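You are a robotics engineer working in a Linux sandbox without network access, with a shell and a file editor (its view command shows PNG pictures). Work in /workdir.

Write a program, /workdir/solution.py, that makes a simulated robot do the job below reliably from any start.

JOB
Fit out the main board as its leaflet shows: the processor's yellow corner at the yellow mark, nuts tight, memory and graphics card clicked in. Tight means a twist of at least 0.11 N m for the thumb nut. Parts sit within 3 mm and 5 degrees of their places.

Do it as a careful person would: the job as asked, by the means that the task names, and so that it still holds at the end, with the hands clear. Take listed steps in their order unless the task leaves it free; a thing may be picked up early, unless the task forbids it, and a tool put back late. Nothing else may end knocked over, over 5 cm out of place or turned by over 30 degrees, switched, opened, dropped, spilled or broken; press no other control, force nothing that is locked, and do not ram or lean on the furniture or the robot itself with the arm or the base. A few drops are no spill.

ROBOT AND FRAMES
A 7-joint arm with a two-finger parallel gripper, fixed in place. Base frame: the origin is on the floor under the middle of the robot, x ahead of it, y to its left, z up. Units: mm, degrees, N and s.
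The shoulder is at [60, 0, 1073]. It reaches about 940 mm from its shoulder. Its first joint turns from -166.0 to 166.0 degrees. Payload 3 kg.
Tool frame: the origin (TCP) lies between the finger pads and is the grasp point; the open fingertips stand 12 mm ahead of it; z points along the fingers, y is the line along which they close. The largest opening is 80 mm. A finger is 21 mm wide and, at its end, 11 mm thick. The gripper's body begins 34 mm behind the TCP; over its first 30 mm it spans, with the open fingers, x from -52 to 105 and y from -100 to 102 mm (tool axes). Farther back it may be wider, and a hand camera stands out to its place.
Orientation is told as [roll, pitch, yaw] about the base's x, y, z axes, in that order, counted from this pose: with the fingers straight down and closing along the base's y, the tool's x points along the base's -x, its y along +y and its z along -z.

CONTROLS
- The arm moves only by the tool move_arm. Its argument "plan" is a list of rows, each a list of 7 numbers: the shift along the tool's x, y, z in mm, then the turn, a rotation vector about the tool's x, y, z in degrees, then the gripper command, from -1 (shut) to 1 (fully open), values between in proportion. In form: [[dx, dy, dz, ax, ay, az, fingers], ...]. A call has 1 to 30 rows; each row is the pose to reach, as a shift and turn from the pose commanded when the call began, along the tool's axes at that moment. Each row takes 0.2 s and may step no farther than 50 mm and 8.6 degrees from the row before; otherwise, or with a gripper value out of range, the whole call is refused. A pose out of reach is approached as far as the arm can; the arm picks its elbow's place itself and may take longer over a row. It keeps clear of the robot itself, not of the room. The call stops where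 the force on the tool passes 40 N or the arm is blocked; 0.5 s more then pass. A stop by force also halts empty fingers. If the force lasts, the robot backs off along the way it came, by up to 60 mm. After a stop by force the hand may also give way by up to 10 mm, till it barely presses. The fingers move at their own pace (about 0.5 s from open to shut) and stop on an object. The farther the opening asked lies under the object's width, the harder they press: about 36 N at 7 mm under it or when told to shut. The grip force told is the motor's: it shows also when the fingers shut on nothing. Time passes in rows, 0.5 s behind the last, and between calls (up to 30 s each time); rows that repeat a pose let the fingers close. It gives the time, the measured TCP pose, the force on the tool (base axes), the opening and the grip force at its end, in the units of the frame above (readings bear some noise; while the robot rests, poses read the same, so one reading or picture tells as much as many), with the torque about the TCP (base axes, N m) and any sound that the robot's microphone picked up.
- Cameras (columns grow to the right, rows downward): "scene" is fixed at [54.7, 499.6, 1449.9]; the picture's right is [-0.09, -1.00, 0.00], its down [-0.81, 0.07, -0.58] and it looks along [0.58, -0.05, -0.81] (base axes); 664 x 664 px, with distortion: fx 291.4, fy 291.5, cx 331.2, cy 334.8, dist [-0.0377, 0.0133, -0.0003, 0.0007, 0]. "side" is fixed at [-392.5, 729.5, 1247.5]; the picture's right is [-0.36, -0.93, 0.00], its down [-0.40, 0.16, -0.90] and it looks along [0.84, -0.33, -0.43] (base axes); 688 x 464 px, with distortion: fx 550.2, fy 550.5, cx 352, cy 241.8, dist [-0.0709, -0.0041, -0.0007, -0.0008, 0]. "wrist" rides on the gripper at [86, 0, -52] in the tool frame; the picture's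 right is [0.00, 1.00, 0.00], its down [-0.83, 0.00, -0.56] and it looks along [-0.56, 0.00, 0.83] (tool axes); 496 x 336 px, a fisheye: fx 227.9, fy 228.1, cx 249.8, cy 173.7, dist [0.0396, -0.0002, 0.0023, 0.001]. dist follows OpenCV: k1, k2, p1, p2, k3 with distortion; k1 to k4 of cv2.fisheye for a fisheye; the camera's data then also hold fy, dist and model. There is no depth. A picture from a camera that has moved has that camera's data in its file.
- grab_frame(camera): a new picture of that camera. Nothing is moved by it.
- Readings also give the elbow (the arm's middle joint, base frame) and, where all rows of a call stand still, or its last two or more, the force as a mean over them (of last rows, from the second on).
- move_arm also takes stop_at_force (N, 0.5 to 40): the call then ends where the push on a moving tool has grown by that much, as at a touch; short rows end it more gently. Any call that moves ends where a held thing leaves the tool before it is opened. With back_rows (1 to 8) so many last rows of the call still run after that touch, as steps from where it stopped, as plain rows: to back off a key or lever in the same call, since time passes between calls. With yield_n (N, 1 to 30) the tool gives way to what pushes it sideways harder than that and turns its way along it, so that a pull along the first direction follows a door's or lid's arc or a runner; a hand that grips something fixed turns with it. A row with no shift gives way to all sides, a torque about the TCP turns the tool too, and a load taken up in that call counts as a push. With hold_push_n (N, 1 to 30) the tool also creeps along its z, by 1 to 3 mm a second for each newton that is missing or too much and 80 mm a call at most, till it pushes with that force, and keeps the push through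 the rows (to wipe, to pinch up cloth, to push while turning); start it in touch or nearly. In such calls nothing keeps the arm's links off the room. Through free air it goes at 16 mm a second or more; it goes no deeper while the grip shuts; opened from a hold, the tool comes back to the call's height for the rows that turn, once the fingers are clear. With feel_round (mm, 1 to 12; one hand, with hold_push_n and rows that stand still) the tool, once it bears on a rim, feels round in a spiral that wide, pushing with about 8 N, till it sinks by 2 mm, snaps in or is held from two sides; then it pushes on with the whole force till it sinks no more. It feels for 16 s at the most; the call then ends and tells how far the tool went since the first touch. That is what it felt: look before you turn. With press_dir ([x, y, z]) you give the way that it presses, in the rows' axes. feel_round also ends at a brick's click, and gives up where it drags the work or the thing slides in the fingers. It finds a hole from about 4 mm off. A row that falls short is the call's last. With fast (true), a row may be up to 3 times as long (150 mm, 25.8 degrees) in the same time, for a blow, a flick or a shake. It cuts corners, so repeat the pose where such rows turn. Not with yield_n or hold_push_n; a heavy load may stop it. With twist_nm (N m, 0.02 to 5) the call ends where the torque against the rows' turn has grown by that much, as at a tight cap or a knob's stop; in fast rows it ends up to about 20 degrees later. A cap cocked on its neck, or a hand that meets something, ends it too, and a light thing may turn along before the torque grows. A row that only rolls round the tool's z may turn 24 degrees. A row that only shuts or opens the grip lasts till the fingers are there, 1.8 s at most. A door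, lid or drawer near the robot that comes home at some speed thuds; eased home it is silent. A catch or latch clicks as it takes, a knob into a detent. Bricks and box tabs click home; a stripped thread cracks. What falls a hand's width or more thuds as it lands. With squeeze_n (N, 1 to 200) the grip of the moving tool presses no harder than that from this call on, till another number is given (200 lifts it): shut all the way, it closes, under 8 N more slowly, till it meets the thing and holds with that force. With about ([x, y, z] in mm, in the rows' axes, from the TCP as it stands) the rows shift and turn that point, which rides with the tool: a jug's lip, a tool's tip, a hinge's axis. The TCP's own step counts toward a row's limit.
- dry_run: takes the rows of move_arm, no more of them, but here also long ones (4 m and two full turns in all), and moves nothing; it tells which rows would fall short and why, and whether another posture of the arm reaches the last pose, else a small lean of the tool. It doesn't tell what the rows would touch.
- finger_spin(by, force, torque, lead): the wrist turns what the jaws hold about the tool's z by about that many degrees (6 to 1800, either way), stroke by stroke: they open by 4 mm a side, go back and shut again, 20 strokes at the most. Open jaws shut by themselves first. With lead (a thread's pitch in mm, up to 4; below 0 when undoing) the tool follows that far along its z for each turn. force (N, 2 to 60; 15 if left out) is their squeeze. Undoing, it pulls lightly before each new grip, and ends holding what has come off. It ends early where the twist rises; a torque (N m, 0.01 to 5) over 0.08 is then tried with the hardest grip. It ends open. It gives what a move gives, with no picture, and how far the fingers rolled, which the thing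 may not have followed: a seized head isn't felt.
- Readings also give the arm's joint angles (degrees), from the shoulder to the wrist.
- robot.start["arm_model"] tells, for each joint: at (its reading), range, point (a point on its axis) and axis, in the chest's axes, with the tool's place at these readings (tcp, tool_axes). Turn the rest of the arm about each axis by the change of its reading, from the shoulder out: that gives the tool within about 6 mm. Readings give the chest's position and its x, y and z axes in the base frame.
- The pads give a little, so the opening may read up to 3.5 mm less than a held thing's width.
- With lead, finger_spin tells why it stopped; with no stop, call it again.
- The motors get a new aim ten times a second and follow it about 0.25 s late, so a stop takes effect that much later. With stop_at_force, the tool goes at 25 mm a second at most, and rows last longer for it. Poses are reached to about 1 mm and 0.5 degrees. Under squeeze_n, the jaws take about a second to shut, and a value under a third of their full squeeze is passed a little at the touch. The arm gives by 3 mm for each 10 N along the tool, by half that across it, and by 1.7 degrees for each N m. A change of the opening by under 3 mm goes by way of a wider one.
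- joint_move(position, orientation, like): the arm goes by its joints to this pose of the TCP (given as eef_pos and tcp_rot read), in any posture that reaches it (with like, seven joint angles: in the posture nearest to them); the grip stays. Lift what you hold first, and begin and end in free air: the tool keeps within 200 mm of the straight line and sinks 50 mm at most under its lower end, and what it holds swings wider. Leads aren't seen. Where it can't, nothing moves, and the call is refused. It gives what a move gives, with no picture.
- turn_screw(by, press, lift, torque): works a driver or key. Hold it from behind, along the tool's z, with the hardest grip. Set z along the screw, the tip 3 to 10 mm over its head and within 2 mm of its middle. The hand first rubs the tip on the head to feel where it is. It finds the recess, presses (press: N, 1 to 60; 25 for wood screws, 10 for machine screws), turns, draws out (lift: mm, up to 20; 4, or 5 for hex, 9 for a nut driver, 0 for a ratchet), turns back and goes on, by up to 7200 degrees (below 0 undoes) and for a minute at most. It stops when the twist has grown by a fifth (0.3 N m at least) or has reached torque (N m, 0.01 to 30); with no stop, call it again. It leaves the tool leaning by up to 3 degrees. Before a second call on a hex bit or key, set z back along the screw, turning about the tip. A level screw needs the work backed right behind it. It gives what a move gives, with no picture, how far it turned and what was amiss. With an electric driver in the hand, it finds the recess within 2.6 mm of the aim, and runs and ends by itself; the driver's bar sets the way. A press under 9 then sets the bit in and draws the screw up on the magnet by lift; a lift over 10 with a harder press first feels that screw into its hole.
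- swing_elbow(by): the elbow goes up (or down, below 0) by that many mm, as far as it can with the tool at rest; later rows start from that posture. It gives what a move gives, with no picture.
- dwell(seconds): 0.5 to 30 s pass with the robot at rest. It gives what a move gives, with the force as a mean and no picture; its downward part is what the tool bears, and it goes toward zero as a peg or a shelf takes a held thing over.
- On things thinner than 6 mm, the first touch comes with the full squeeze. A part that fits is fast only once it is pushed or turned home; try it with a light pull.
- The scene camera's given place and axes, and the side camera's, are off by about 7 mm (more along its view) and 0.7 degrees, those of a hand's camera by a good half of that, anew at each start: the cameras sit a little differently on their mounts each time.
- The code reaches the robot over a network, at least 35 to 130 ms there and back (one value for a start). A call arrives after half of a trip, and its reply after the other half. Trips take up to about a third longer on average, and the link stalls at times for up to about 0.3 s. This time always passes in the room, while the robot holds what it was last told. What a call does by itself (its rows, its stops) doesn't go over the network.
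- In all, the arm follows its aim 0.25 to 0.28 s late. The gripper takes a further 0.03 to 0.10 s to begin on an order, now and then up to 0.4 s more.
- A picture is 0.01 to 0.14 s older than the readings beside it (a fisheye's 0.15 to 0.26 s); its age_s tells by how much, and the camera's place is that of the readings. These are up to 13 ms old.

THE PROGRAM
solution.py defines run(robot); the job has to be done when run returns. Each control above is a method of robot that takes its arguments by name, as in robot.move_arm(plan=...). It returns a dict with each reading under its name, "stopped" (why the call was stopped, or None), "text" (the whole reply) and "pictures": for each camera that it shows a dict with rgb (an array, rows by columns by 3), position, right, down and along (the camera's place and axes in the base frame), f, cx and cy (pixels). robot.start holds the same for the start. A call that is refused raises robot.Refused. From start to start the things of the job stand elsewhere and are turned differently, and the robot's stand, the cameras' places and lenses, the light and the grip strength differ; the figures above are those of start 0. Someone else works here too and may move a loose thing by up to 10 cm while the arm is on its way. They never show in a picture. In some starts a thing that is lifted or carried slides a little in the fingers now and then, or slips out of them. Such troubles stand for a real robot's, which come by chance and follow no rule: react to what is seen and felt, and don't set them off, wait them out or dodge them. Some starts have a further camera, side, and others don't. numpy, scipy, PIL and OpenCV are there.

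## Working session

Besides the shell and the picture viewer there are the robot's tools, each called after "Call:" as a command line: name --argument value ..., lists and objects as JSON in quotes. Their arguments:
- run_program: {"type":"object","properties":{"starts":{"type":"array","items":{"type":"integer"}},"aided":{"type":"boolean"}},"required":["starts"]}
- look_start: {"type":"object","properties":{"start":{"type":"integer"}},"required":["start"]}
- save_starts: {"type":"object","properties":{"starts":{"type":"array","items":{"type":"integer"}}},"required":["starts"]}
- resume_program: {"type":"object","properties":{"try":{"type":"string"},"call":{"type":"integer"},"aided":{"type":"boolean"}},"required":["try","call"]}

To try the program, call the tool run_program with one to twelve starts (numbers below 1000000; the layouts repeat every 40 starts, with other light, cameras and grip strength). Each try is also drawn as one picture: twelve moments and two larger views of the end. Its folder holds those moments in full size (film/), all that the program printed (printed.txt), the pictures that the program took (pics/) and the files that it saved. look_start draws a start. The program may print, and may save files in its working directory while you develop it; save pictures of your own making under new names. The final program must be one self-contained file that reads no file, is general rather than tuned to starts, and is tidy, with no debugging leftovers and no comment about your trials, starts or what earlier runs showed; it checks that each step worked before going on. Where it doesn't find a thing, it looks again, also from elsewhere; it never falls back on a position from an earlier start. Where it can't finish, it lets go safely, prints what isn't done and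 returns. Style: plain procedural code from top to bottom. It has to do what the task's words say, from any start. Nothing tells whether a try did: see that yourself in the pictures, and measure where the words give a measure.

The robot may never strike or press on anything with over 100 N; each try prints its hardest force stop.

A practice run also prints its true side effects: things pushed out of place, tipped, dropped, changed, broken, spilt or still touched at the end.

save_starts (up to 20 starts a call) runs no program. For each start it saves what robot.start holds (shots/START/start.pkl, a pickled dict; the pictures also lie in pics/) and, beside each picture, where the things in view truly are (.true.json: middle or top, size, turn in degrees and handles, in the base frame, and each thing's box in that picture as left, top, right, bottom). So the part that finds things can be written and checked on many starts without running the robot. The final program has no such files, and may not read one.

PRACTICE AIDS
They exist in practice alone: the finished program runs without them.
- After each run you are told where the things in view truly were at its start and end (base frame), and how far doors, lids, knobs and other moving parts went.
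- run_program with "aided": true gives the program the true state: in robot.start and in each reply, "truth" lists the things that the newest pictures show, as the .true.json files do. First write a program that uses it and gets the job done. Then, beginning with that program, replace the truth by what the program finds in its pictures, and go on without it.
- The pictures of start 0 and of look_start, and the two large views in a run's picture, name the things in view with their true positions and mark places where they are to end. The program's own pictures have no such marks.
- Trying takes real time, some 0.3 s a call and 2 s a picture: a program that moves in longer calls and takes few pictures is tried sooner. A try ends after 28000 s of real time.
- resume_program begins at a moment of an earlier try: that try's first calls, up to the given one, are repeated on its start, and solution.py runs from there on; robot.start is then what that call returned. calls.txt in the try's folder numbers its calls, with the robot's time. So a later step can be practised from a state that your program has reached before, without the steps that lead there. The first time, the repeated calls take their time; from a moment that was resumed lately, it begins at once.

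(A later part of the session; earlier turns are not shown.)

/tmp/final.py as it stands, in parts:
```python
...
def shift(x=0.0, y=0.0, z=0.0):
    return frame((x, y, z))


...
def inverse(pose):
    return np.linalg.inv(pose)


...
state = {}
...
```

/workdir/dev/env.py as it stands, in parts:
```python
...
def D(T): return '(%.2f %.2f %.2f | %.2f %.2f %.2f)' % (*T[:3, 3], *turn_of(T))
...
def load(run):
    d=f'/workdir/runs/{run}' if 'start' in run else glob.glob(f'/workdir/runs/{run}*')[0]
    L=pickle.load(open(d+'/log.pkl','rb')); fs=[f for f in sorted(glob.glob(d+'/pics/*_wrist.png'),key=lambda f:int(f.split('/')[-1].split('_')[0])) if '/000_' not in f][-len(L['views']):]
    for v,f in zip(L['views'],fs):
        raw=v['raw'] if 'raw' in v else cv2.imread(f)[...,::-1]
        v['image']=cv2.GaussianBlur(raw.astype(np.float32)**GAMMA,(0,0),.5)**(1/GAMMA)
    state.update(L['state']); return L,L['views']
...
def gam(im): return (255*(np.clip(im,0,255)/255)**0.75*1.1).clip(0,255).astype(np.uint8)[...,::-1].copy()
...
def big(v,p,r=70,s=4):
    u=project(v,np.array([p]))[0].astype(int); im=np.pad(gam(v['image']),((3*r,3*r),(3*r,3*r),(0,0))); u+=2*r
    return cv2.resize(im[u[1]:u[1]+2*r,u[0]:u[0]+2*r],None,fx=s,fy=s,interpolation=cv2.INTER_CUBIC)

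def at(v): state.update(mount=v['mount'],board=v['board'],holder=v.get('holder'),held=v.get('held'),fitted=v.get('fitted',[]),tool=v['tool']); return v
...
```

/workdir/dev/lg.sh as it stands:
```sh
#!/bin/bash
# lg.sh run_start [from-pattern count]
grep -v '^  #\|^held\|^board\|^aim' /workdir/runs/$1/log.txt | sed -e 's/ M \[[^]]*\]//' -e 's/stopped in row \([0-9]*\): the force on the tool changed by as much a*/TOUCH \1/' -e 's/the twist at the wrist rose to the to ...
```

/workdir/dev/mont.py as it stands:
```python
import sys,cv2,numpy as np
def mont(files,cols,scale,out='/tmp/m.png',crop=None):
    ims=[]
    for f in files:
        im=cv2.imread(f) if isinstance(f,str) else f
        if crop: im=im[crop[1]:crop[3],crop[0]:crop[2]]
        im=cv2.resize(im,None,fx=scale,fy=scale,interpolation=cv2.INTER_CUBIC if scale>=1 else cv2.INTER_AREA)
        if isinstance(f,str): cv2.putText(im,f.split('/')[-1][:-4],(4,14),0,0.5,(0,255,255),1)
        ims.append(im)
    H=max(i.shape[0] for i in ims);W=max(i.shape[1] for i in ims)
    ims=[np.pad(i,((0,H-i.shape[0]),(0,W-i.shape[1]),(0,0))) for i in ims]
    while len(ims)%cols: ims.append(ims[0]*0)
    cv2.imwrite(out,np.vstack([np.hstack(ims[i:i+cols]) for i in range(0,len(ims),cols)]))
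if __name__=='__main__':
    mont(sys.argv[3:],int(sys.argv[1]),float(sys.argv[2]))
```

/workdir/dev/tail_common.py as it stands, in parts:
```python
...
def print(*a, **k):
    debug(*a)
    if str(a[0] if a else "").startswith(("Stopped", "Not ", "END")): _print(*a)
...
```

```bash
cd /workdir; cat dev/env.py; ls runs/030_start4 | head -20; dev/lg.sh 030_start4 | grep -n "=====\|TROUBLE\|heard\|STOP" | head -60
```

```text
import sys,pickle,time,glob,warnings; sys.path.insert(0,'/workdir/dev'); warnings.simplefilter('ignore')
for f in sorted(glob.glob('/workdir/src/*.py')): exec(compile(open(f).read(),f,'exec'))
from mont import mont
brief=print
def debug(*a,only=True): only and print(*a)
def D(T): return '(%.2f %.2f %.2f | %.2f %.2f %.2f)' % (*T[:3, 3], *turn_of(T))
state.update(loose=[],fitted=[],held=None,met=[],empty=[],placed=None)
from lib import grid
np.set_printoptions(suppress=True,precision=2,linewidth=200)
def load(run):
    d=f'/workdir/runs/{run}' if 'start' in run else glob.glob(f'/workdir/runs/{run}*')[0]
    L=pickle.load(open(d+'/log.pkl','rb')); fs=[f for f in sorted(glob.glob(d+'/pics/*_wrist.png'),key=lambda f:int(f.split('/')[-1].split('_')[0])) if '/000_' not in f][-len(L['views']):]
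    for v,f in zip(L['views'],fs):
        raw=v['raw'] if 'raw' in v else cv2.imread(f)[...,::-1]
        v['image']=cv2.GaussianBlur(raw.astype(np.float32)**GAMMA,(0,0),.5)**(1/GAMMA)
    state.update(L['state']); return L,L['views']
def P(T): return "(%.2f %.2f %.2f | yaw %.2f tilt %.2f)" % (*T[:3, 3], yaw_of(T), tilt_of(T))
def gam(im): return (255*(np.clip(im,0,255)/255)**0.75*1.1).clip(0,255).astype(np.uint8)[...,::-1].copy()
def ortho(vs,T,hx,hy,res,step=10):
    X,Y=np.meshgrid(np.arange(-hx,hx+1e-6,res),np.arange(hy,-hy-1e-6,-res))
    Q=carry(T,np.stack([X,Y,0*X],-1))
    A=np.array([np.where(in_sight(v,Q)[...,None],colours_at(v,project(v,Q)),np.nan) for v in vs])
    return grid(gam(np.nan_to_num(np.nanmedian(A,axis=0))),hx,hy,res,step)
def overlay(v,items,scale=3,pad=25,full=False):
    im=cv2.resize(gam(v['image']),None,fx=scale,fy=scale,interpolation=cv2.INTER_CUBIC); allp=[]
    for o,T in items:
        eye=carry(inverse(T),camera_of(v)[:3,3]); r=o(eye) if callable(o) else o
        r=r[(unit(eye-r[:,:3])*r[:,9:12]).sum(1)>.12]; r=r[in_sight(v,carry(T,r[:,:3]))]
        u=(project(v,carry(T,r[:,:3]))+.5)*scale-.5; allp.append(u)
        for q in u: cv2.circle(im,tuple(int(round(x*8)) for x in q),9,(255,0,255),-1,cv2.LINE_AA,3)
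    u=np.vstack(allp) if allp else []
    if len(u) and not full:
        a=np.maximum(u.min(0)-pad*scale,0).astype(int); b=(u.max(0)+pad*scale).astype(int); im=im[a[1]:b[1],a[0]:b[0]]
    return im
def refine(build,par,T,vs,slack,reach=(4,3,2,2,2),fixed=(),pslack=2.0,quiet=False):
    """joint fit of shape parameters (dict) and pose"""
    from scipy.optimize import least_squares
    keys=[k for k in par if k not in fixed]; fr=np.flatnonzero(slack)
    for rr in reach:
        ms=[];eyes=[]
        for v in vs:
            eye=carry(inverse(T),camera_of(v)[:3,3]); o=build(par); o=o(eye) if callable(o) else o
            ms.append(match_edges(v,np.c_[o,np.arange(len(o))],T,rr)); eyes.append(eye)
        w=np.concatenate([m['weight'] for m in ms]); n0=[len(o)]
        def f(x):
            d=np.zeros(6); d[fr]=x[:len(fr)]; p=dict(par); p.update({k:par[k]+x[len(fr)+i] for i,k in enumerate(keys)})
            o=build(p); mm=[dict(m,rows=(o(e) if callable(o) else o)[m['rows'][:,15].astype(int)]) for m,e in zip(ms,eyes)]
            return misses(vs,mm,T@frame(d[:3],d[3:]),state['mount']),p,T@frame(d[:3],d[3:])
        n=len(fr)+len(keys); r=f(np.zeros(n))[0]
        def col(e):
            try: return (f(e*.002)[0]-r)/.002
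            except IndexError: return -(f(-e*.002)[0]-r)/.002
        J=np.array([col(e) for e in np.eye(n)]).T; s=np.zeros(n)
        for sc in rr*np.array([.6,.4,.25,.2,.2]):
            t=w/(1+((r+J@s)/sc)**2)**2; H=J.T@(J*t[:,None])+np.diag(np.r_[1/np.array(slack,float)[fr]**2,np.full(len(keys),pslack**-2)]); s=-np.linalg.solve(H,J.T@(t*r))
        par={**par,**{k:par[k]+s[len(fr)+i] for i,k in enumerate(keys)}}; d=np.zeros(6); d[fr]=s[:len(fr)]; T=T@frame(d[:3],d[3:])
    sd=np.sqrt(np.diag(np.linalg.inv(H)))*.5; e=r+J@s
    if not quiet: print(P(T),'share %.2f'%np.mean(w*np.exp(-.5*(e/.7)**2)),' '.join(f'{k}={par[k]:.2f}({sd[len(fr)+i]:.2f})' for i,k in enumerate(keys)))
    return par,T
def big(v,p,r=70,s=4):
    u=project(v,np.array([p]))[0].astype(int); im=np.pad(gam(v['image']),((3*r,3*r),(3*r,3*r),(0,0))); u+=2*r
    return cv2.resize(im[u[1]:u[1]+2*r,u[0]:u[0]+2*r],None,fx=s,fy=s,interpolation=cv2.INTER_CUBIC)

def at(v): state.update(mount=v['mount'],board=v['board'],holder=v.get('holder'),held=v.get('held'),fitted=v.get('fitted',[]),tool=v['tool']); return v
def joint(build,par,groups,reach=(4,3,2,2,2),fixed=(),pslack=2.0):
    """groups: dicts with views,T,slack(,T0 prior centre); shared shape parameters"""
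    keys=[k for k in par if k not in fixed]; nk=len(keys)
    for rr in reach:
        o0=build(par); os_=[build({**par,k:par[k]+.002}) for k in keys]; data=[]
        for g in groups:
            state['mount']=g['views'][0]['mount']; vs=g['views']; T=g['T']; g.setdefault('T0',T); g.setdefault('acc',np.zeros(6))
            eyes=[carry(inverse(T),camera_of(v)[:3,3]) for v in vs]
            tab=lambda o,e:(o(e) if callable(o) else o)
            ms=[match_edges(v,np.c_[tab(o0,e),np.arange(len(tab(o0,e)))],T,rr) for v,e in zip(vs,eyes)]
            w=np.concatenate([m['weight'] for m in ms]); r=misses(vs,ms,T,state['mount'])
            Jp=np.array([(misses(vs,ms,T@frame(d[:3],d[3:]),state['mount'])-r)/.002 for d in np.eye(6)*.002]).T
            Jk=np.zeros((len(r),nk))
            for i,o in enumerate(os_):
                ts=[tab(o,e) for e in eyes]
                if all(len(t)==len(tab(o0,e)) for t,e in zip(ts,eyes)): Jk[:,i]=(misses(vs,[dict(m,rows=t[m['rows'][:,15].astype(int)]) for m,t in zip(ms,ts)],T,state['mount'])-r)/.002
            data.append((w,r,Jp,Jk))
        n=nk+6*len(groups); s=np.zeros(n)
        for sc in rr*np.array([.6,.4,.25,.2,.2]):
            H=np.zeros((n,n)); b=np.zeros(n); H[range(nk),range(nk)]=pslack**-2
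            for j,(g,(w,r,Jp,Jk)) in enumerate(zip(groups,data)):
                ix=np.r_[:nk,nk+6*j:nk+6*j+6]; J=np.c_[Jk,Jp]; e=r+J@s[ix]; t=w/(1+(e/sc)**2)**2
                H[np.ix_(ix,ix)]+=J.T@(J*t[:,None]); b[ix]+=J.T@(t*r); pr=1/np.array(g['slack'],float)**2
                H[ix[nk:],ix[nk:]]+=pr; b[ix[nk:]]+=pr*g['acc']; g['share']=np.mean(w*np.exp(-.5*(e/.7)**2))
            s=-np.linalg.solve(H,b)
        par={**par,**{k:par[k]+s[i] for i,k in enumerate(keys)}}
        for j,g in enumerate(groups): d=s[nk+6*j:nk+6*j+6]; g['T']=g['T']@frame(d[:3],d[3:]); g['acc']=g['acc']+d
    sd=np.sqrt(np.diag(np.linalg.inv(H)))*.5
    print(' '.join(f'{k}={par[k]:.2f}({sd[i]:.2f})' for i,k in enumerate(keys)))
    return par
calls.txt
film
film.png
log.pkl
log.txt
pics
printed.txt
solution.py
13:===== processor
18:   STOP set_in/travel/follow/<genexpr>/send stopped in row 7: the held thing left the tool; the commanded pose is now the measured one None t 63.8 [3.0, -2.2, -0.6] [431.0, 459.7, 825.7]
19:TROUBLE the arm was stopped on its way
41:===== water block
48:===== thumb nut
65:===== thumb nut
82:===== thumb nut
97:===== thumb nut
113:===== memory stick
121:   heard snap t 1170.9
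123:press t 1170.9 F [-3.44, -2.68, 11.79] w 6.3 33.2 |  {'heard': 'snap'}
128:===== memory stick
133:   STOP set_in/travel/follow/<genexpr>/send stopped in row 8: the held thing left the tool; the commanded pose is now the measured one None t 1206.9 [4.2, -1.6, 0.4] [380.2, 644.6, 916.9]
134:TROUBLE the arm was stopped on its way
145:TROUBLE the memory stick is no longer where it was seen
158:TROUBLE no memory stick was found
169:TROUBLE no memory stick was found
180:TROUBLE no memory stick was found
191:TROUBLE no memory stick was found
202:TROUBLE no memory stick was found
215:TROUBLE no memory stick was found
229:TROUBLE no memory stick was found
242:TROUBLE no memory stick was found
```

```bash
cd /workdir; sed -n '/===== memory/,$p' runs/030_start4/log.txt | cut -c1-200 | sed -n 25,150p
```

```text
board (-0.02 0.50 -0.01 | 0.00 0.00 0.08) 0.8
fitted? memory stick (0.11 0.45 -0.77 | 0.16 0.01 0.03) 0.91
===== memory stick
  #63 t=1182
see memory stick (320.15 685.25 769.27 | yaw -47.98 tilt 0.05) [0.75] 
grasp memory stick 4 (0.00 0.00 12.50 | 127.28 -127.28 -0.00) w 7 19 tool (320.15 685.26 781.77 | yaw 42.02 tilt 0.05)
  #64 t=1186
see memory stick (320.26 686.31 768.50 | yaw -47.83 tilt 0.09) [0.65, 0.63] 
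shut t 1202.3 F [0.89, -0.51, 0.17] M [-0.02, -0.01, -0.07] w 6.4 32.6 |  
   STOP set_in/travel/follow/<genexpr>/send stopped in row 8: the held thing left the tool; the commanded pose is now the measured one None t 1206.9 [4.2, -1.6, 0.4] [380.2, 644.6, 916.9]
TROUBLE the arm was stopped on its way
 t 1206.9 F [4.2, -1.6, 0.4] M [0.11, 0.23, -0.05] w 0.0 23.4 | stopped in row 8: the held thing left the tool; the commande 
   adrift (-0.80 -2.15 -3.29 | 0.16 -0.20 0.15) {}
  #65 t=1213
board (-0.19 -0.46 -0.00 | 0.00 0.00 -0.01) 0.88
  #66 t=1218
holder (389.45 617.15 749.00 | yaw -48.14 tilt 0.00) 0.56
  #67 t=1231
  #68 t=1242
  #69 t=1255
  #70 t=1267
  #71 t=1279
  #72 t=1287
  #73 t=1297
  #74 t=1308
  #75 t=1320
  #76 t=1324
  #77 t=1330
  #78 t=1334
survey 
   graphics card (477.36 694.38 804.57 | yaw -48.38 tilt 0.47) 0.87
  #79 t=1340
holder (389.38 617.24 749.00 | yaw -48.13 tilt 0.00) 0.57
  #80 t=1352
  #81 t=1364
  #82 t=1374
  #83 t=1384
survey 
   graphics card (477.38 694.32 804.39 | yaw -48.50 tilt 0.51) 0.88 
   memory stick (688.70 782.58 758.70 | yaw 148.23 tilt 82.45) 0.79
  #84 t=1400
  #85 t=1409
see memory stick (664.80 754.61 773.50 | yaw 125.75 tilt 0.35) [np.float64(-0.08), 0.37] fallen
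TROUBLE the memory stick is no longer where it was seen
 t 1408.9 F [0.02, 0.03, 0.02] M [0.03, 0.03, -0.03] w 79.9 0.1 |  
  #86 t=1423
board (-0.07 -0.10 0.00 | 0.00 0.00 0.03) 0.91
  #87 t=1428
holder (389.42 617.00 749.00 | yaw -48.20 tilt 0.00) 0.57
  #88 t=1440
  #89 t=1451
  #90 t=1462
  #91 t=1473
  #92 t=1482
  #93 t=1491
  #94 t=1505
  #95 t=1519
  #96 t=1523
  #97 t=1528
  #98 t=1533
survey 
   graphics card (477.44 693.99 804.44 | yaw -48.53 tilt 0.45) 0.87
  #99 t=1538
holder (389.85 617.06 749.00 | yaw -48.15 tilt 0.00) 0.57
  #100 t=1551
  #101 t=1563
   adrift (1.43 -3.13 1.79 | -0.08 -0.10 -0.12) {}
  #102 t=1574
  #103 t=1586
   adrift (-1.32 2.72 -1.88 | -0.01 -0.10 0.04) {}
  #104 t=1594
  #105 t=1605
  #106 t=1619
  #107 t=1633
  #108 t=1637
  #109 t=1642
  #110 t=1647
survey 
   graphics card (477.80 694.31 804.28 | yaw -48.41 tilt 0.52) 0.88
  #111 t=1652
holder (389.96 617.23 749.00 | yaw -48.15 tilt 0.00) 0.57
  #112 t=1665
  #113 t=1679
  #114 t=1690
  #115 t=1703
  #116 t=1712
  #117 t=1722
  #118 t=1735
  #119 t=1750
  #120 t=1754
  #121 t=1759
  #122 t=1764
survey 
   graphics card (477.84 694.46 804.46 | yaw -48.41 tilt 0.53) 0.87
TROUBLE no memory stick was found
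 t 1763.8 F [-0.19, 0.2, 0.04] M [0.01, 0.03, -0.01] w 79.9 0.1 |  
  #123 t=1772
board (-0.09 0.16 0.00 | 0.00 0.00 -0.00) 0.88
  #124 t=1777
holder (389.54 617.70 749.00 | yaw -48.16 tilt 0.00) 0.58
  #125 t=1794
  #126 t=1806
  #127 t=1817
  #128 t=1829
  #129 t=1837
  #130 t=1847
  #131 t=1861
  #132 t=1876
  #133 t=1879
  #134 t=1885
  #135 t=1889
survey 
   graphics card (477.60 694.87 804.47 | yaw -48.58 tilt 0.56) 0.87
  #136 t=1895
holder (389.31 617.14 749.00 | yaw -48.13 tilt 0.00) 0.57
  #137 t=1908
  #138 t=1921
  #139 t=1932
  #140 t=1944
  #141 t=1952
  #142 t=1962
  #143 t=1977
  #144 t=1990
  #145 t=1994
  #146 t=2000
  #147 t=2004
```

View /workdir/runs/030_start4/film.png

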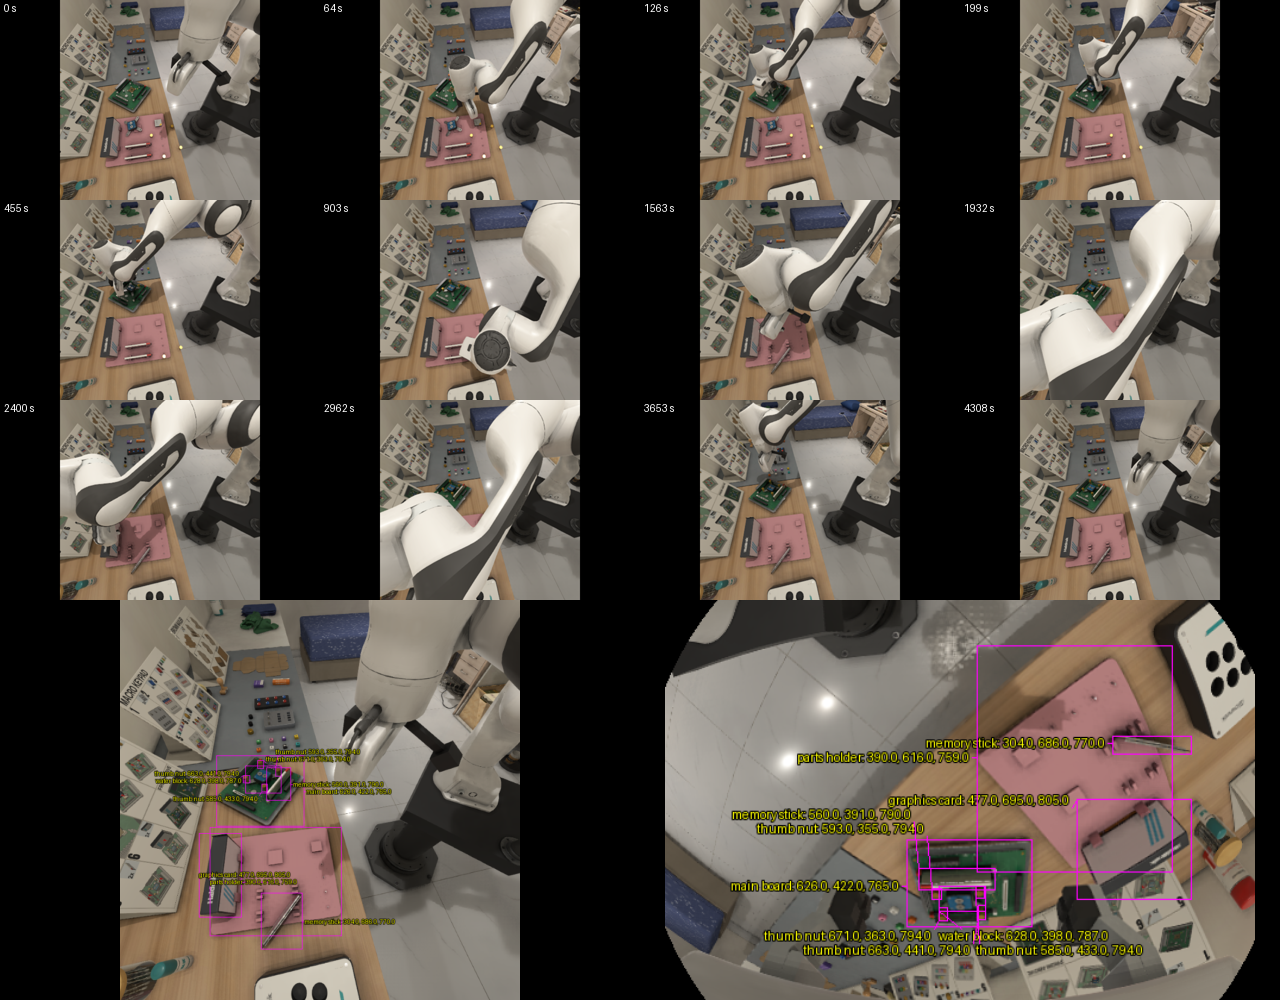

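```bash
cd /workdir; cat > /tmp/a.py <<'E'
exec(open('/workdir/dev/env.py').read())
L,V=load('030_start4')
ims=[]
for n in (66,67,68,69,70,71):
    v=at(V[n]); ims.append(big(v,(304,686,765),60,4))
cv2.imwrite('/tmp/m.png',np.vstack([np.hstack(ims[:3]),np.hstack(ims[3:])]))
print(D(inverse(state['holder'])@shift(304,686,770)))
E
python3 /tmp/a.py; cat runs/030_start4/printed.txt | tail -30
```

```text
(-108.30 -17.69 21.00 | 0.00 0.00 48.14)
Stopped: no memory stick was found. Not fitted: memory stick, graphics card.
END real 4534 cpu 1906 {'grab_frame': (380, 403), 'move_arm': (553, 1115), 'finger_spin': (19, 625)} fitted 7
```

View /tmp/m.png

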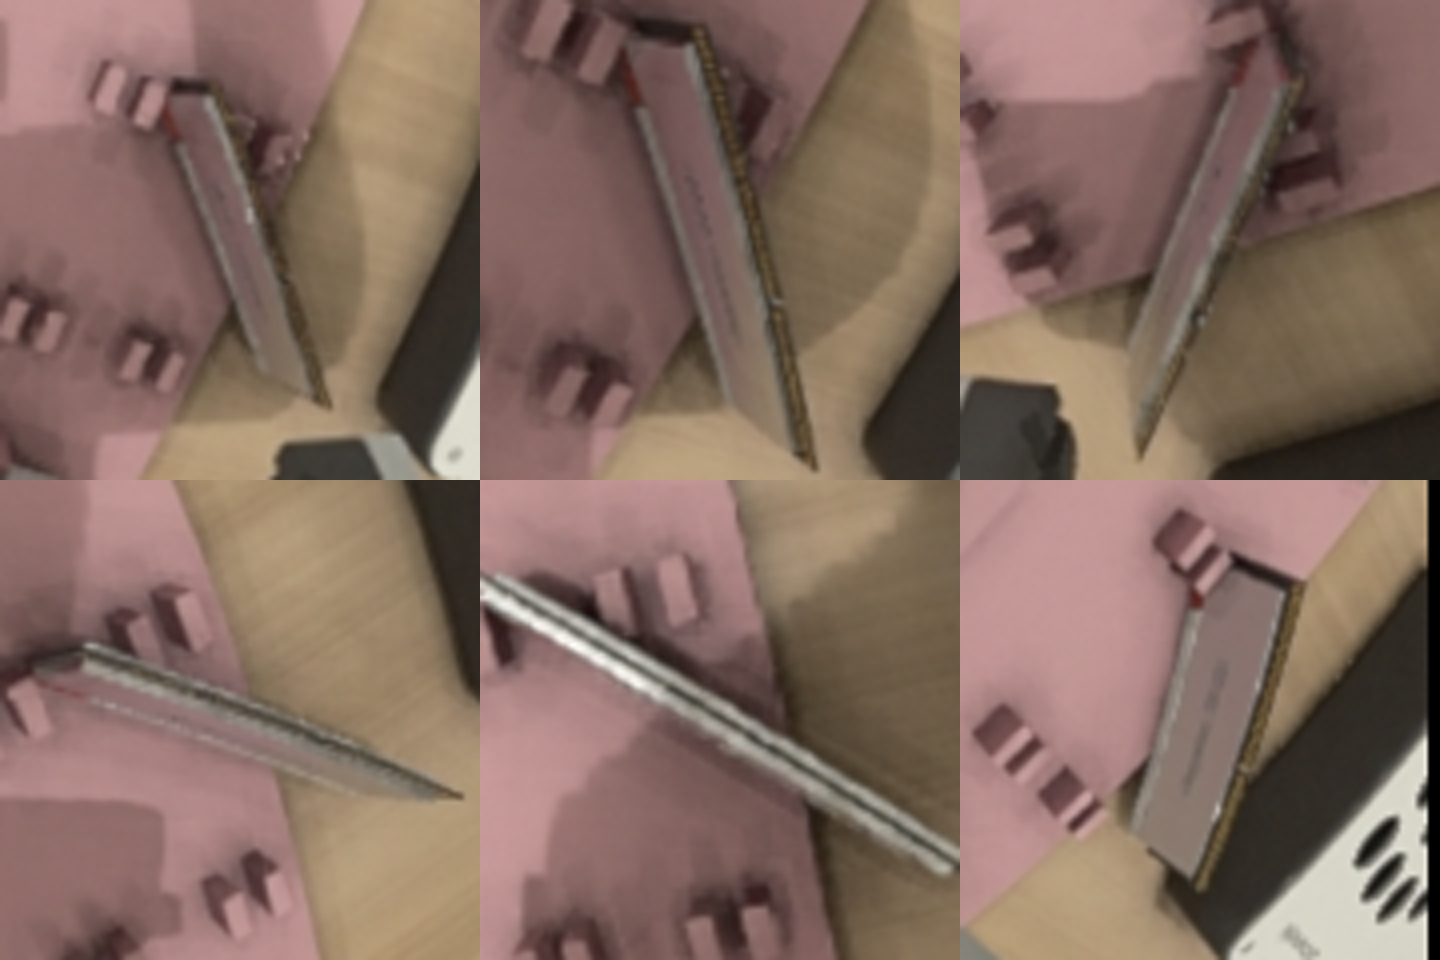

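```bash
cd /workdir; dev/lg.sh 030_start41 | grep -v "^spin\|^fitted?\|^shut\|^down" | sed -n 1,150p
```

```text
calibrated (525.40 298.65 767.38 | yaw -58.16 tilt 0.00) [ 83.41   4.73 -51.16]
holder (330.22 517.28 749.00 | yaw -46.70 tilt 0.00) 0.22
holder (329.63 518.59 748.99 | yaw -46.17 tilt 0.00) 0.3
holder (351.04 540.05 749.00 | yaw -46.31 tilt 0.00) 0.49
survey 
   thumb nut (50.27 565.02 747.99 | yaw 64.72 tilt 90.02) 0.94 
   water block (383.22 448.02 760.59 | yaw 43.63 tilt 3.72) 0.91 
   thumb nut (87.36 539.10 747.98 | yaw 88.56 tilt 90.01) 0.89 
   processor (305.39 414.22 762.04 | yaw -47.10 tilt 0.06) 0.80 
   graphics card (362.40 564.06 787.75 | yaw 43.38 tilt 58.15) 0.75 
   thumb nut (210.29 400.33 753.00 | yaw -180.00 tilt 179.98) 0.75 
   memory stick (282.16 607.47 769.46 | yaw -46.47 tilt 0.01) 0.74 
   thumb nut (235.07 368.44 754.14 | yaw 160.36 tilt 31.09) 0.71 
   memory stick (272.48 620.64 767.29 | yaw -46.35 tilt 38.34) 0.70 
   thumb nut (379.94 506.41 767.68 | yaw -20.29 tilt 31.36) 0.48
===== processor
see processor (306.45 413.40 761.09 | yaw -47.00 tilt 0.28) [0.81] 
grasp processor 2 (0.00 0.00 8.50 | 127.28 -127.28 -0.00) w 40 52 tool (306.41 413.39 769.59 | yaw 43.00 tilt 0.28)
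see processor (306.21 414.36 760.16 | yaw -46.74 tilt 0.65) [0.84] 
===== water block
see water block (383.30 447.98 762.54 | yaw 43.61 tilt 3.88) [0.96] 
grasp water block 10 (0.00 0.00 5.00 | 127.28 -127.28 -0.00) w 50 62 tool (383.52 447.72 767.53 | yaw 133.60 tilt 3.88)
see water block (383.29 447.81 762.55 | yaw 43.57 tilt 3.89) [0.95] 
===== thumb nut
see thumb nut (237.47 373.71 753.00 | yaw 0.00 tilt 0.03) [0.69, 0.74] 
grasp thumb nut 0 (0.00 0.00 7.00 | 127.28 -127.28 -0.00) w 15 27 tool (237.47 373.71 760.00 | yaw 90.00 tilt 0.03)
see thumb nut (237.44 373.65 752.91 | yaw 0.00 tilt 0.06) [0.74, 0.72] 
slid? 0.76 0.77
===== thumb nut
see thumb nut (211.00 401.28 753.03 | yaw 180.00 tilt 179.99) [0.69, 0.69] 
grasp thumb nut 122 (0.00 3.76 -3.34 | 15.69 -15.69 89.00) w 15 27 tool (211.00 397.52 756.37 | yaw 90.00 tilt 19.99)
see thumb nut (211.45 401.34 753.20 | yaw 180.00 tilt 179.92) [0.77, 0.74] 
turn nut -160 50 (377.06 440.43 760.87 | yaw 29.59 tilt 110.00) tool (378.03 438.69 765.89 | yaw -60.00 tilt 50.09)
touch down (3.53 0.03 -2.81 | 0.20 -0.09 0.00) t 484.1 F [1.1, -0.1, 0.6] w 13.7 44.0 | TOUCH 5 
see thumb nut (54.73 562.50 753.00 | yaw 0.00 tilt 0.02) [0.35, 0.77] 
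grasp thumb nut 12 (0.00 0.00 12.00 | 155.88 -90.00 0.00) w 15 27 tool (54.73 562.50 765.00 | yaw 120.00 tilt 0.02)
see thumb nut (54.68 562.52 752.90 | yaw -0.00 tilt 0.05) [0.78, 0.75] 
===== thumb nut
see thumb nut (91.30 537.34 752.96 | yaw 0.00 tilt 0.02) [0.23, 0.76] 
grasp thumb nut 12 (0.00 0.00 12.00 | 155.88 -90.00 0.00) w 15 27 tool (91.30 537.34 764.96 | yaw 120.00 tilt 0.02)
see thumb nut (91.31 537.33 752.84 | yaw -0.00 tilt 0.05) [0.82, 0.79] 
TROUBLE the fingers missed the thumb nut
 t 747.4 F [0.04, -0.08, -0.06] w 0.0 32.7 |  
holder (352.38 541.27 748.99 | yaw -46.57 tilt 0.00) 0.52
survey 
   thumb nut (125.55 576.88 752.98 | yaw 0.00 tilt 0.01) 0.82 
   memory stick (281.81 606.79 769.48 | yaw -46.45 tilt 0.00) 0.79 
   graphics card (372.60 556.06 789.34 | yaw 42.56 tilt 67.55) 0.70 
   thumb nut (378.64 440.03 760.42 | yaw -118.70 tilt 25.36) 0.68 
   memory stick (325.77 566.25 766.00 | yaw -44.85 tilt 27.03) 0.66
see thumb nut (125.34 576.46 752.96 | yaw 0.00 tilt 0.02) [0.79, 0.77] 
grasp thumb nut 13 (0.00 0.00 12.00 | 155.88 -90.00 0.00) w 15 27 tool (125.34 576.46 764.96 | yaw 120.00 tilt 0.02)
see thumb nut (125.16 576.24 752.83 | yaw -0.00 tilt 0.07) [0.76, 0.73] 
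===== thumb nut
see thumb nut (380.70 437.72 756.87 | yaw 30.65 tilt 90.00) [np.float64(0.41), 0.72] 
grasp thumb nut 152 (0.00 9.66 4.41 | 58.11 58.11 -75.73) w 15 27 tool (378.45 441.51 766.53 | yaw 120.71 tilt 15.00)
see thumb nut (380.46 437.61 756.92 | yaw 29.43 tilt 90.06) [0.75, 0.72] 
turn nut 105 0 (359.79 424.35 759.98 | yaw 149.25 tilt 104.96) tool (356.76 418.48 768.45 | yaw -120.00 tilt 0.00)
touch down (-0.01 -0.07 -0.05 | 0.30 -0.00 -0.10) t 1086.2 F [0.0, 0.1, -0.5] w 14.1 43.7 | TOUCH 9 
see thumb nut (360.64 425.25 757.03 | yaw -119.96 tilt 86.99) [0.69, 0.67] fallen
grasp thumb nut 121 (-10.00 0.00 7.00 | 127.28 -0.00 127.28) w 15 27 tool (357.41 419.65 767.38 | yaw 60.04 tilt 3.01)
see thumb nut (360.49 425.34 756.86 | yaw -120.25 tilt 87.23) [0.75, 0.75] fallen
TROUBLE the hand met something on its way to the thumb nut
 t 1111.3 F [0.0, -1.4, 1.1] w 27.1 0.1 | TOUCH 10 
holder (352.25 541.21 748.99 | yaw -46.59 tilt 0.00) 0.51
survey 
   memory stick (281.53 606.52 769.55 | yaw -46.42 tilt 0.01) 0.80 
   thumb nut (361.14 424.59 757.00 | yaw 155.32 tilt 90.01) 0.74 
   graphics card (372.18 556.12 789.21 | yaw 42.45 tilt 67.59) 0.69
see thumb nut (360.48 424.77 757.04 | yaw -28.23 tilt 89.99) [0.8, 0.78] 
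grasp thumb nut 141 (0.00 9.00 0.00 | 90.00 -0.00 -0.00) w 26 38 tool (360.48 424.77 766.04 | yaw 151.03 tilt 0.01)
see thumb nut (360.72 424.66 757.94 | yaw -19.29 tilt 80.63) [0.72, 0.82] fallen
grasp thumb nut 142 (0.00 10.00 14.00 | 69.28 -69.28 69.28) w 15 27 tool (355.79 413.52 770.09 | yaw 66.75 tilt 9.39)
see thumb nut (360.24 424.90 757.21 | yaw -29.60 tilt 90.00) [0.73, 0.76] 
grasp thumb nut 138 (0.00 9.00 0.00 | 90.00 -0.00 -0.00) w 26 38 tool (360.24 424.90 766.21 | yaw 149.99 tilt 0.00)
see thumb nut (360.29 424.84 757.23 | yaw 149.87 tilt 90.01) [0.74, 0.72] 
turn nut 90 0 (377.76 441.47 756.96 | yaw 133.20 tilt 90.30) tool (377.37 441.64 766.23 | yaw 100.00 tilt 0.00)
touch down (-0.37 0.00 -0.07 | 0.10 0.40 -0.00) t 1236.0 F [0.3, 0.5, 0.4] w 25.2 44.1 | TOUCH 9 
see thumb nut (376.98 441.55 756.81 | yaw -80.35 tilt 90.00) [0.76, 0.79] 
grasp thumb nut 135 (0.00 9.00 0.00 | 90.00 -0.00 -0.00) w 26 38 tool (376.98 441.55 765.81 | yaw 99.76 tilt 0.00)
see thumb nut (376.99 441.50 756.68 | yaw 99.63 tilt 90.01) [0.75, 0.73] 
turn nut 90 0 (377.76 441.47 756.98 | yaw 63.57 tilt 90.41) tool (377.60 441.41 766.11 | yaw 100.00 tilt 0.00)
touch down (0.73 -0.07 0.91 | -0.30 -0.40 -0.30) t 1300.1 F [0.3, 0.2, 0.3] w 24.8 43.6 | TOUCH 10 
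see thumb nut (377.18 440.90 756.93 | yaw -80.27 tilt 89.96) [0.77, 0.79] 
grasp thumb nut 134 (0.00 9.00 0.00 | 90.00 -0.00 -0.00) w 26 38 tool (377.18 440.90 765.93 | yaw 99.78 tilt 0.04)
see thumb nut (377.15 440.87 756.89 | yaw -80.00 tilt 89.97) [0.77, 0.75] 
turn nut 90 0 (377.76 441.47 756.89 | yaw -132.04 tilt 89.77) tool (377.66 441.66 765.90 | yaw 100.00 tilt 0.00)
touch down (-0.03 -0.05 0.30 | 0.20 0.30 -0.00) t 1364.1 F [-0.1, -0.4, 0.4] w 24.7 43.8 | TOUCH 9 
see thumb nut (377.51 441.70 756.95 | yaw -80.97 tilt 89.98) [0.78, 0.8] 
grasp thumb nut 134 (0.00 9.00 0.00 | 90.00 -0.00 -0.00) w 26 38 tool (377.51 441.70 765.95 | yaw 99.03 tilt 0.02)
see thumb nut (377.52 441.72 756.94 | yaw -80.40 tilt 89.97) [0.76, 0.74] 
turn nut 90 0 (377.76 441.47 756.89 | yaw -23.46 tilt 89.87) tool (377.85 441.98 765.95 | yaw 100.00 tilt 0.00)
touch down (-0.68 -0.27 0.05 | 0.00 -0.10 0.10) t 1428.0 F [0.2, 0.1, 1.1] w 25.2 44.0 | TOUCH 9 
see thumb nut (377.93 441.98 756.88 | yaw 100.69 tilt 90.01) [0.77, 0.8] 
grasp thumb nut 134 (0.00 9.00 0.00 | 90.00 -0.00 -0.00) w 26 38 tool (377.93 441.98 765.88 | yaw 100.73 tilt 0.01)
see thumb nut (377.86 442.01 756.91 | yaw 100.58 tilt 90.03) [0.76, 0.73] 
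turn nut 90 0 (377.76 441.47 756.92 | yaw 32.64 tilt 90.13) tool (377.57 441.21 766.31 | yaw 100.00 tilt 0.00)
touch down (0.29 0.13 0.11 | -0.10 0.10 0.10) t 1491.9 F [-0.9, -0.1, 0.7] w 25.2 44.2 | TOUCH 9 
see thumb nut (377.18 441.00 757.02 | yaw 99.44 tilt 90.00) [0.79, 0.82] 
grasp thumb nut 134 (0.00 9.00 0.00 | 90.00 -0.00 -0.00) w 26 38 tool (377.18 441.00 766.02 | yaw 99.40 tilt 0.00)
see thumb nut (377.19 441.00 757.01 | yaw 99.72 tilt 90.02) [0.78, 0.76] 
turn nut 90 0 (377.76 441.47 756.89 | yaw -11.23 tilt 89.92) tool (377.69 441.40 765.58 | yaw 100.00 tilt 0.00)
touch down (0.09 -0.51 -0.22 | 0.10 -0.20 0.10) t 1556.4 F [0.1, 0.4, -0.1] w 25.1 43.9 | TOUCH 9 
see thumb nut (377.80 441.63 756.83 | yaw 98.93 tilt 90.01) [0.82, 0.85] 
grasp thumb nut 135 (0.00 9.00 0.00 | 90.00 -0.00 -0.00) w 26 38 tool (377.80 441.63 765.83 | yaw 98.97 tilt 0.01)
see thumb nut (377.80 441.65 756.77 | yaw 99.29 tilt 90.03) [0.79, 0.76] 
turn nut 90 0 (377.76 441.47 756.89 | yaw -151.83 tilt 89.93) tool (377.79 441.09 765.72 | yaw 100.00 tilt 0.00)
touch down (-0.14 0.16 0.32 | -0.10 0.20 0.10) t 1622.2 F [-0.5, -0.3, 0.8] w 25.2 43.7 | TOUCH 9 
see thumb nut (377.06 441.43 757.07 | yaw -79.49 tilt 89.97) [0.8, 0.82] 
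grasp thumb nut 134 (0.00 9.00 0.00 | 90.00 -0.00 -0.00) w 26 38 tool (377.07 441.43 766.07 | yaw 100.49 tilt 0.03)
see thumb nut (377.04 441.41 757.09 | yaw -79.32 tilt 89.96) [0.8, 0.77] 
turn nut 90 0 (377.76 441.47 756.89 | yaw -44.31 tilt 89.86) tool (377.73 440.97 765.70 | yaw 100.00 tilt 0.00)
touch down (-0.62 -0.08 -0.20 | 0.10 -0.10 -0.10) t 1694.0 F [0.4, 0.0, -0.1] w 24.7 44.0 | TOUCH 9 
TROUBLE the thumb nut could not be stood upright
 t 1696.8 F [0.19, 0.2, 0.0] w 33.1 0.0 |  
holder (352.30 541.17 748.99 | yaw -46.56 tilt 0.00) 0.53
survey 
   memory stick (281.27 606.71 769.49 | yaw -46.58 tilt 0.01) 0.83 
   memory stick (272.96 618.30 767.18 | yaw -45.72 tilt 33.33) 0.78 
   thumb nut (378.47 442.10 757.00 | yaw 97.93 tilt 90.01) 0.77 
   graphics card (374.84 556.74 781.16 | yaw 35.57 tilt 74.47) 0.68
see thumb nut (377.29 442.22 757.02 | yaw 99.79 tilt 90.03) [0.81, 0.78] 
grasp thumb nut 134 (0.00 9.00 0.00 | 90.00 -0.00 -0.00) w 26 38 tool (377.28 442.22 766.02 | yaw 99.86 tilt 0.03)
see thumb nut (377.14 442.18 757.09 | yaw 99.14 tilt 90.07) [0.75, 0.72] 
turn nut 90 0 (377.89 441.44 756.89 | yaw -95.19 tilt 89.97) tool (378.28 441.54 765.80 | yaw 160.00 tilt 0.00)
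touch down (-0.19 0.01 -5.10 | 0.20 0.20 -0.10) t 1792.5 F [-1.3, -0.1, 0.3] w 25.0 44.0 | TOUCH 4 
see thumb nut (377.88 442.15 756.97 | yaw 160.65 tilt 90.00) [0.74, 0.77] 
grasp thumb nut 118 (0.00 10.00 7.00 | 69.28 -69.28 69.28) w 15 27 tool (375.59 435.53 766.97 | yaw 70.90 tilt 0.00)
see thumb nut (377.93 442.01 756.86 | yaw -19.25 tilt 89.97) [0.84, 0.82] 
TROUBLE the hand met something on its way to the thumb nut
 t 1813.4 F [0.4, -1.2, 0.5] w 26.9 0.0 | TOUCH 10 
holder (352.40 541.40 748.99 | yaw -46.54 tilt 0.00) 0.53
survey 
   memory stick (281.57 607.06 769.45 | yaw -46.51 tilt 0.01) 0.93 
   thumb nut (378.18 441.65 757.00 | yaw 162.57 tilt 90.01) 0.77 
   graphics card (371.99 556.19 790.16 | yaw 43.10 tilt 67.09) 0.72
see thumb nut (378.03 441.56 757.01 | yaw -17.66 tilt 89.99) [0.85, 0.81] 
grasp thumb nut 154 (-3.47 10.25 0.00 | 89.44 -11.77 -11.77) w 26 38 tool (374.73 442.62 767.26 | yaw 162.30 tilt 15.00)
see thumb nut (377.68 441.36 757.23 | yaw 160.13 tilt 90.03) [0.75, 0.72] 
turn nut 90 0 (378.01 441.68 756.90 | yaw 10.49 tilt 90.05) tool (376.34 447.72 765.74 | yaw 100.00 tilt 0.00)
touch down (0.78 0.28 -0.06 | -0.00 -0.20 -0.10) t 1914.8 F [-0.2, 0.4, 0.0] w 25.4 42.9 | TOUCH 9 
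see thumb nut (376.24 442.57 756.90 | yaw -79.69 tilt 90.00) [0.76, 0.79] 
grasp thumb nut 134 (0.00 9.00 0.00 | 90.00 -0.00 -0.00) w 26 38 tool (376.25 442.57 765.90 | yaw 100.40 tilt 0.00)
see thumb nut (376.25 442.55 756.80 | yaw -79.63 tilt 89.99) [0.74, 0.72] 
turn nut 90 0 (378.01 441.68 756.93 | yaw 72.20 tilt 90.19) tool (378.02 441.93 765.73 | yaw 100.00 tilt 0.00)
touch down (-0.16 0.50 0.33 | -0.20 -0.10 0.20) t 1980.8 F [-0.5, 0.7, 0.0] w 25.2 44.2 | TOUCH 9 
see thumb nut (377.28 441.62 757.01 | yaw -80.10 tilt 89.99) [0.78, 0.81] 
grasp thumb nut 134 (0.00 9.00 0.00 | 90.00 -0.00 -0.00) w 26 38 tool (377.28 441.62 766.01 | yaw 100.04 tilt 0.01)
see thumb nut (377.22 441.57 757.01 | yaw -80.13 tilt 89.98) [0.77, 0.75] 
turn nut 90 0 (378.01 441.68 756.89 | yaw -161.14 tilt 89.98) tool (377.79 441.50 765.28 | yaw 100.00 tilt 0.00)
```

```bash
cd /workdir; sed -n '/===== graphics/,$p' runs/030_start78/log.txt | cut -c1-200 | sed -n 1,70p; grep -n "survey" -A10 runs/030_start78/log.txt | head -14
```

```text
===== graphics card
   adrift (-3.50 0.43 -1.11 | -0.32 -0.25 -0.18) {}
  #83 t=1679
  #84 t=1688
see graphics card (484.59 761.58 758.51 | yaw 157.92 tilt 90.35) [0.75, np.float64(0.23)] fallen
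  #85 t=1701
holder (296.47 632.84 748.99 | yaw -48.25 tilt 0.00) 0.69
raise card (22.85 181.21 -8.71 | -0.37 -0.21 -8.19) 77.3914179724609
drag holder [-50.86 -45.4   -0.  ] 30 20
dragged t 1723.0 F [1.5, 0.34, 0.2] M [-0.05, 0.38, -0.12] w 29.8 29.2 |  
pull (476.11 756.13 792.92 | yaw -146.44 tilt 34.65) -3.8450658486714246 [-73.06 -61.4   -0.  ]
   adrift (-1.77 0.20 -1.37 | -0.24 -0.50 -0.08) {'hold_push_n': 8, 'press_dir': [-0.5692795234308443, -0.0014349113156651994, 0.8221427888340731]}
pulled (-76.70 10.90 -52.69 | 0.25 0.55 0.35) t 1743.2 F [4.0, 3.4, 9.1] M [0.06, -0.01, 0.01] w 0.1 22.9 |  
   adrift (5.49 -1.63 -2.40 | 0.33 0.30 0.25) {}
  #86 t=1754
  #87 t=1763
see graphics card (427.60 716.94 758.46 | yaw 141.39 tilt 90.07) [np.float64(0.12), 0.63] fallen
  #88 t=1775
holder (246.49 588.24 748.99 | yaw -48.82 tilt 0.00) 0.71
raise card (18.31 176.01 -8.97 | -0.07 -0.02 -5.18) 2.016783516995059
pull (424.59 714.77 790.61 | yaw -144.00 tilt 9.93) -14.063711210216184 [-16.56 -14.49   0.  ]
   adrift (-1.74 0.58 -0.12 | -0.20 -0.40 0.00) {'hold_push_n': 8, 'press_dir': [-0.17192910027940955, 0.001719339250448891, 0.9851078257478489]}
pulled (-18.96 0.04 -3.62 | 0.30 0.37 0.10) t 1787.9 F [3.2, 3.6, 9.3] M [0.09, -0.09, 0.0] w 0.0 22.8 |  
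   adrift (4.10 -1.78 -6.09 | 0.20 0.60 -0.00) {}
  #89 t=1799
  #90 t=1807
see graphics card (418.31 710.73 758.92 | yaw -23.25 tilt 89.63) [np.float64(0.36), 0.59] fallen
  #91 t=1820
holder (245.55 587.95 748.99 | yaw -49.00 tilt 0.00) 0.68
raise card (18.28 165.93 -8.86 | 0.38 0.19 -2.95) -8.01952721273617
drag holder [-26.47 -23.01  -0.  ] 30 20
   adrift (3.45 0.99 -0.09 | -0.10 0.10 0.20) {}
dragged t 1842.8 F [0.18, -0.69, 0.2] M [0.01, -0.22, -0.11] w 29.6 28.8 |  
grasp graphics card 0 (84.00 -21.04 61.69 | -58.86 -58.86 -75.34) w 2 14 tool (518.60 682.46 780.06 | yaw -141.95 tilt 14.37)
  #92 t=1854
see graphics card (417.07 710.07 758.94 | yaw 156.17 tilt 90.31) [0.61, 0.59] fallen
pinched (16.06 166.17 -8.13 | 21.68 -0.69 -2.72) t 1870.8 F [-0.09, 0.12, -0.3] M [0.05, 0.01, -0.02] w 1.1 18.3 |  
over [-6, -9, -11, -16, -21, -28, -52, -105, -152, -192, -224] [43, 47, 50, 53, 56, 58, 52, 33, 16, -1, -18]
tipped t 1880.9 F [0.7, -0.7, -1.4] M [0.05, -0.05, -0.01] w 1.2 5.6 |  
  #93 t=1892
  #94 t=1901
see graphics card (353.57 656.81 800.92 | yaw -53.62 tilt 23.68) [0.17, 0.06] fallen
TROUBLE the graphics card is no longer where it was seen
 t 1900.7 F [-0.12, -0.29, 0.02] M [0.0, 0.01, -0.01] w 14.5 0.1 |  
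  #95 t=1916
board (0.08 0.01 -0.00 | 0.00 0.00 -0.02) 0.87
  #96 t=1921
holder (218.79 565.76 748.98 | yaw -49.55 tilt 0.00) 0.58
  #97 t=1951
  #98 t=1974
  #99 t=1996
  #100 t=2025
  #101 t=2047
  #102 t=2072
  #103 t=2094
   adrift (3.08 0.05 2.82 | 0.02 0.05 -0.10) {}
  #104 t=2116
   adrift (-1.60 2.94 -1.55 | -0.25 0.05 0.29) {}
  #105 t=2136
  #106 t=2156
  #107 t=2173
survey
  #108 t=2192
holder (219.11 565.50 748.98 | yaw -49.43 tilt 0.00) 0.57
  #109 t=2219
  #110 t=2242
   adrift (3.42 -2.88 -0.26 | -0.03 0.05 -0.42) {}
  #111 t=2263
  #112 t=2286
  #113 t=2304
12:survey 
13-   thumb nut (206.98 539.47 762.00 | yaw -0.00 tilt 0.01) 0.92 
14-   thumb nut (92.26 661.61 752.99 | yaw -180.00 tilt 179.98) 0.86 
15-   processor (248.00 506.39 763.33 | yaw -48.30 tilt 0.02) 0.82 
16-   water block (369.45 617.29 763.36 | yaw -107.08 tilt 6.45) 0.82 
17-   thumb nut (124.97 561.07 748.00 | yaw 130.68 tilt 90.01) 0.80 
18-   graphics card (484.02 760.98 758.52 | yaw 97.90 tilt 90.35) 0.78 
19-   memory stick (227.12 700.86 769.50 | yaw -47.78 tilt 0.01) 0.78 
20-   memory stick (261.05 663.88 769.42 | yaw -48.10 tilt 0.00) 0.75 
21-   thumb nut (158.90 593.16 761.99 | yaw -0.00 tilt 0.00) 0.74 
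22-   graphics card (484.78 761.67 758.06 | yaw 52.48 tilt 90.13) 0.47
--
379:survey
380-  #108 t=2192
```

```bash
cd /workdir; cat > /tmp/a.py <<'E'
exec(open('/workdir/dev/env.py').read())
L,V=load('030_start78')
ims=[]
for n in (90,92,93,94,96,97):
    v=at(V[n]); ims.append(cv2.resize(gam(v['image']),None,fx=1.3,fy=1.3))
cv2.imwrite('/tmp/m.png',np.vstack([np.hstack(ims[:2]),np.hstack(ims[2:4]),np.hstack(ims[4:])]))
E
python3 /tmp/a.py
```

```text
(no output)
```

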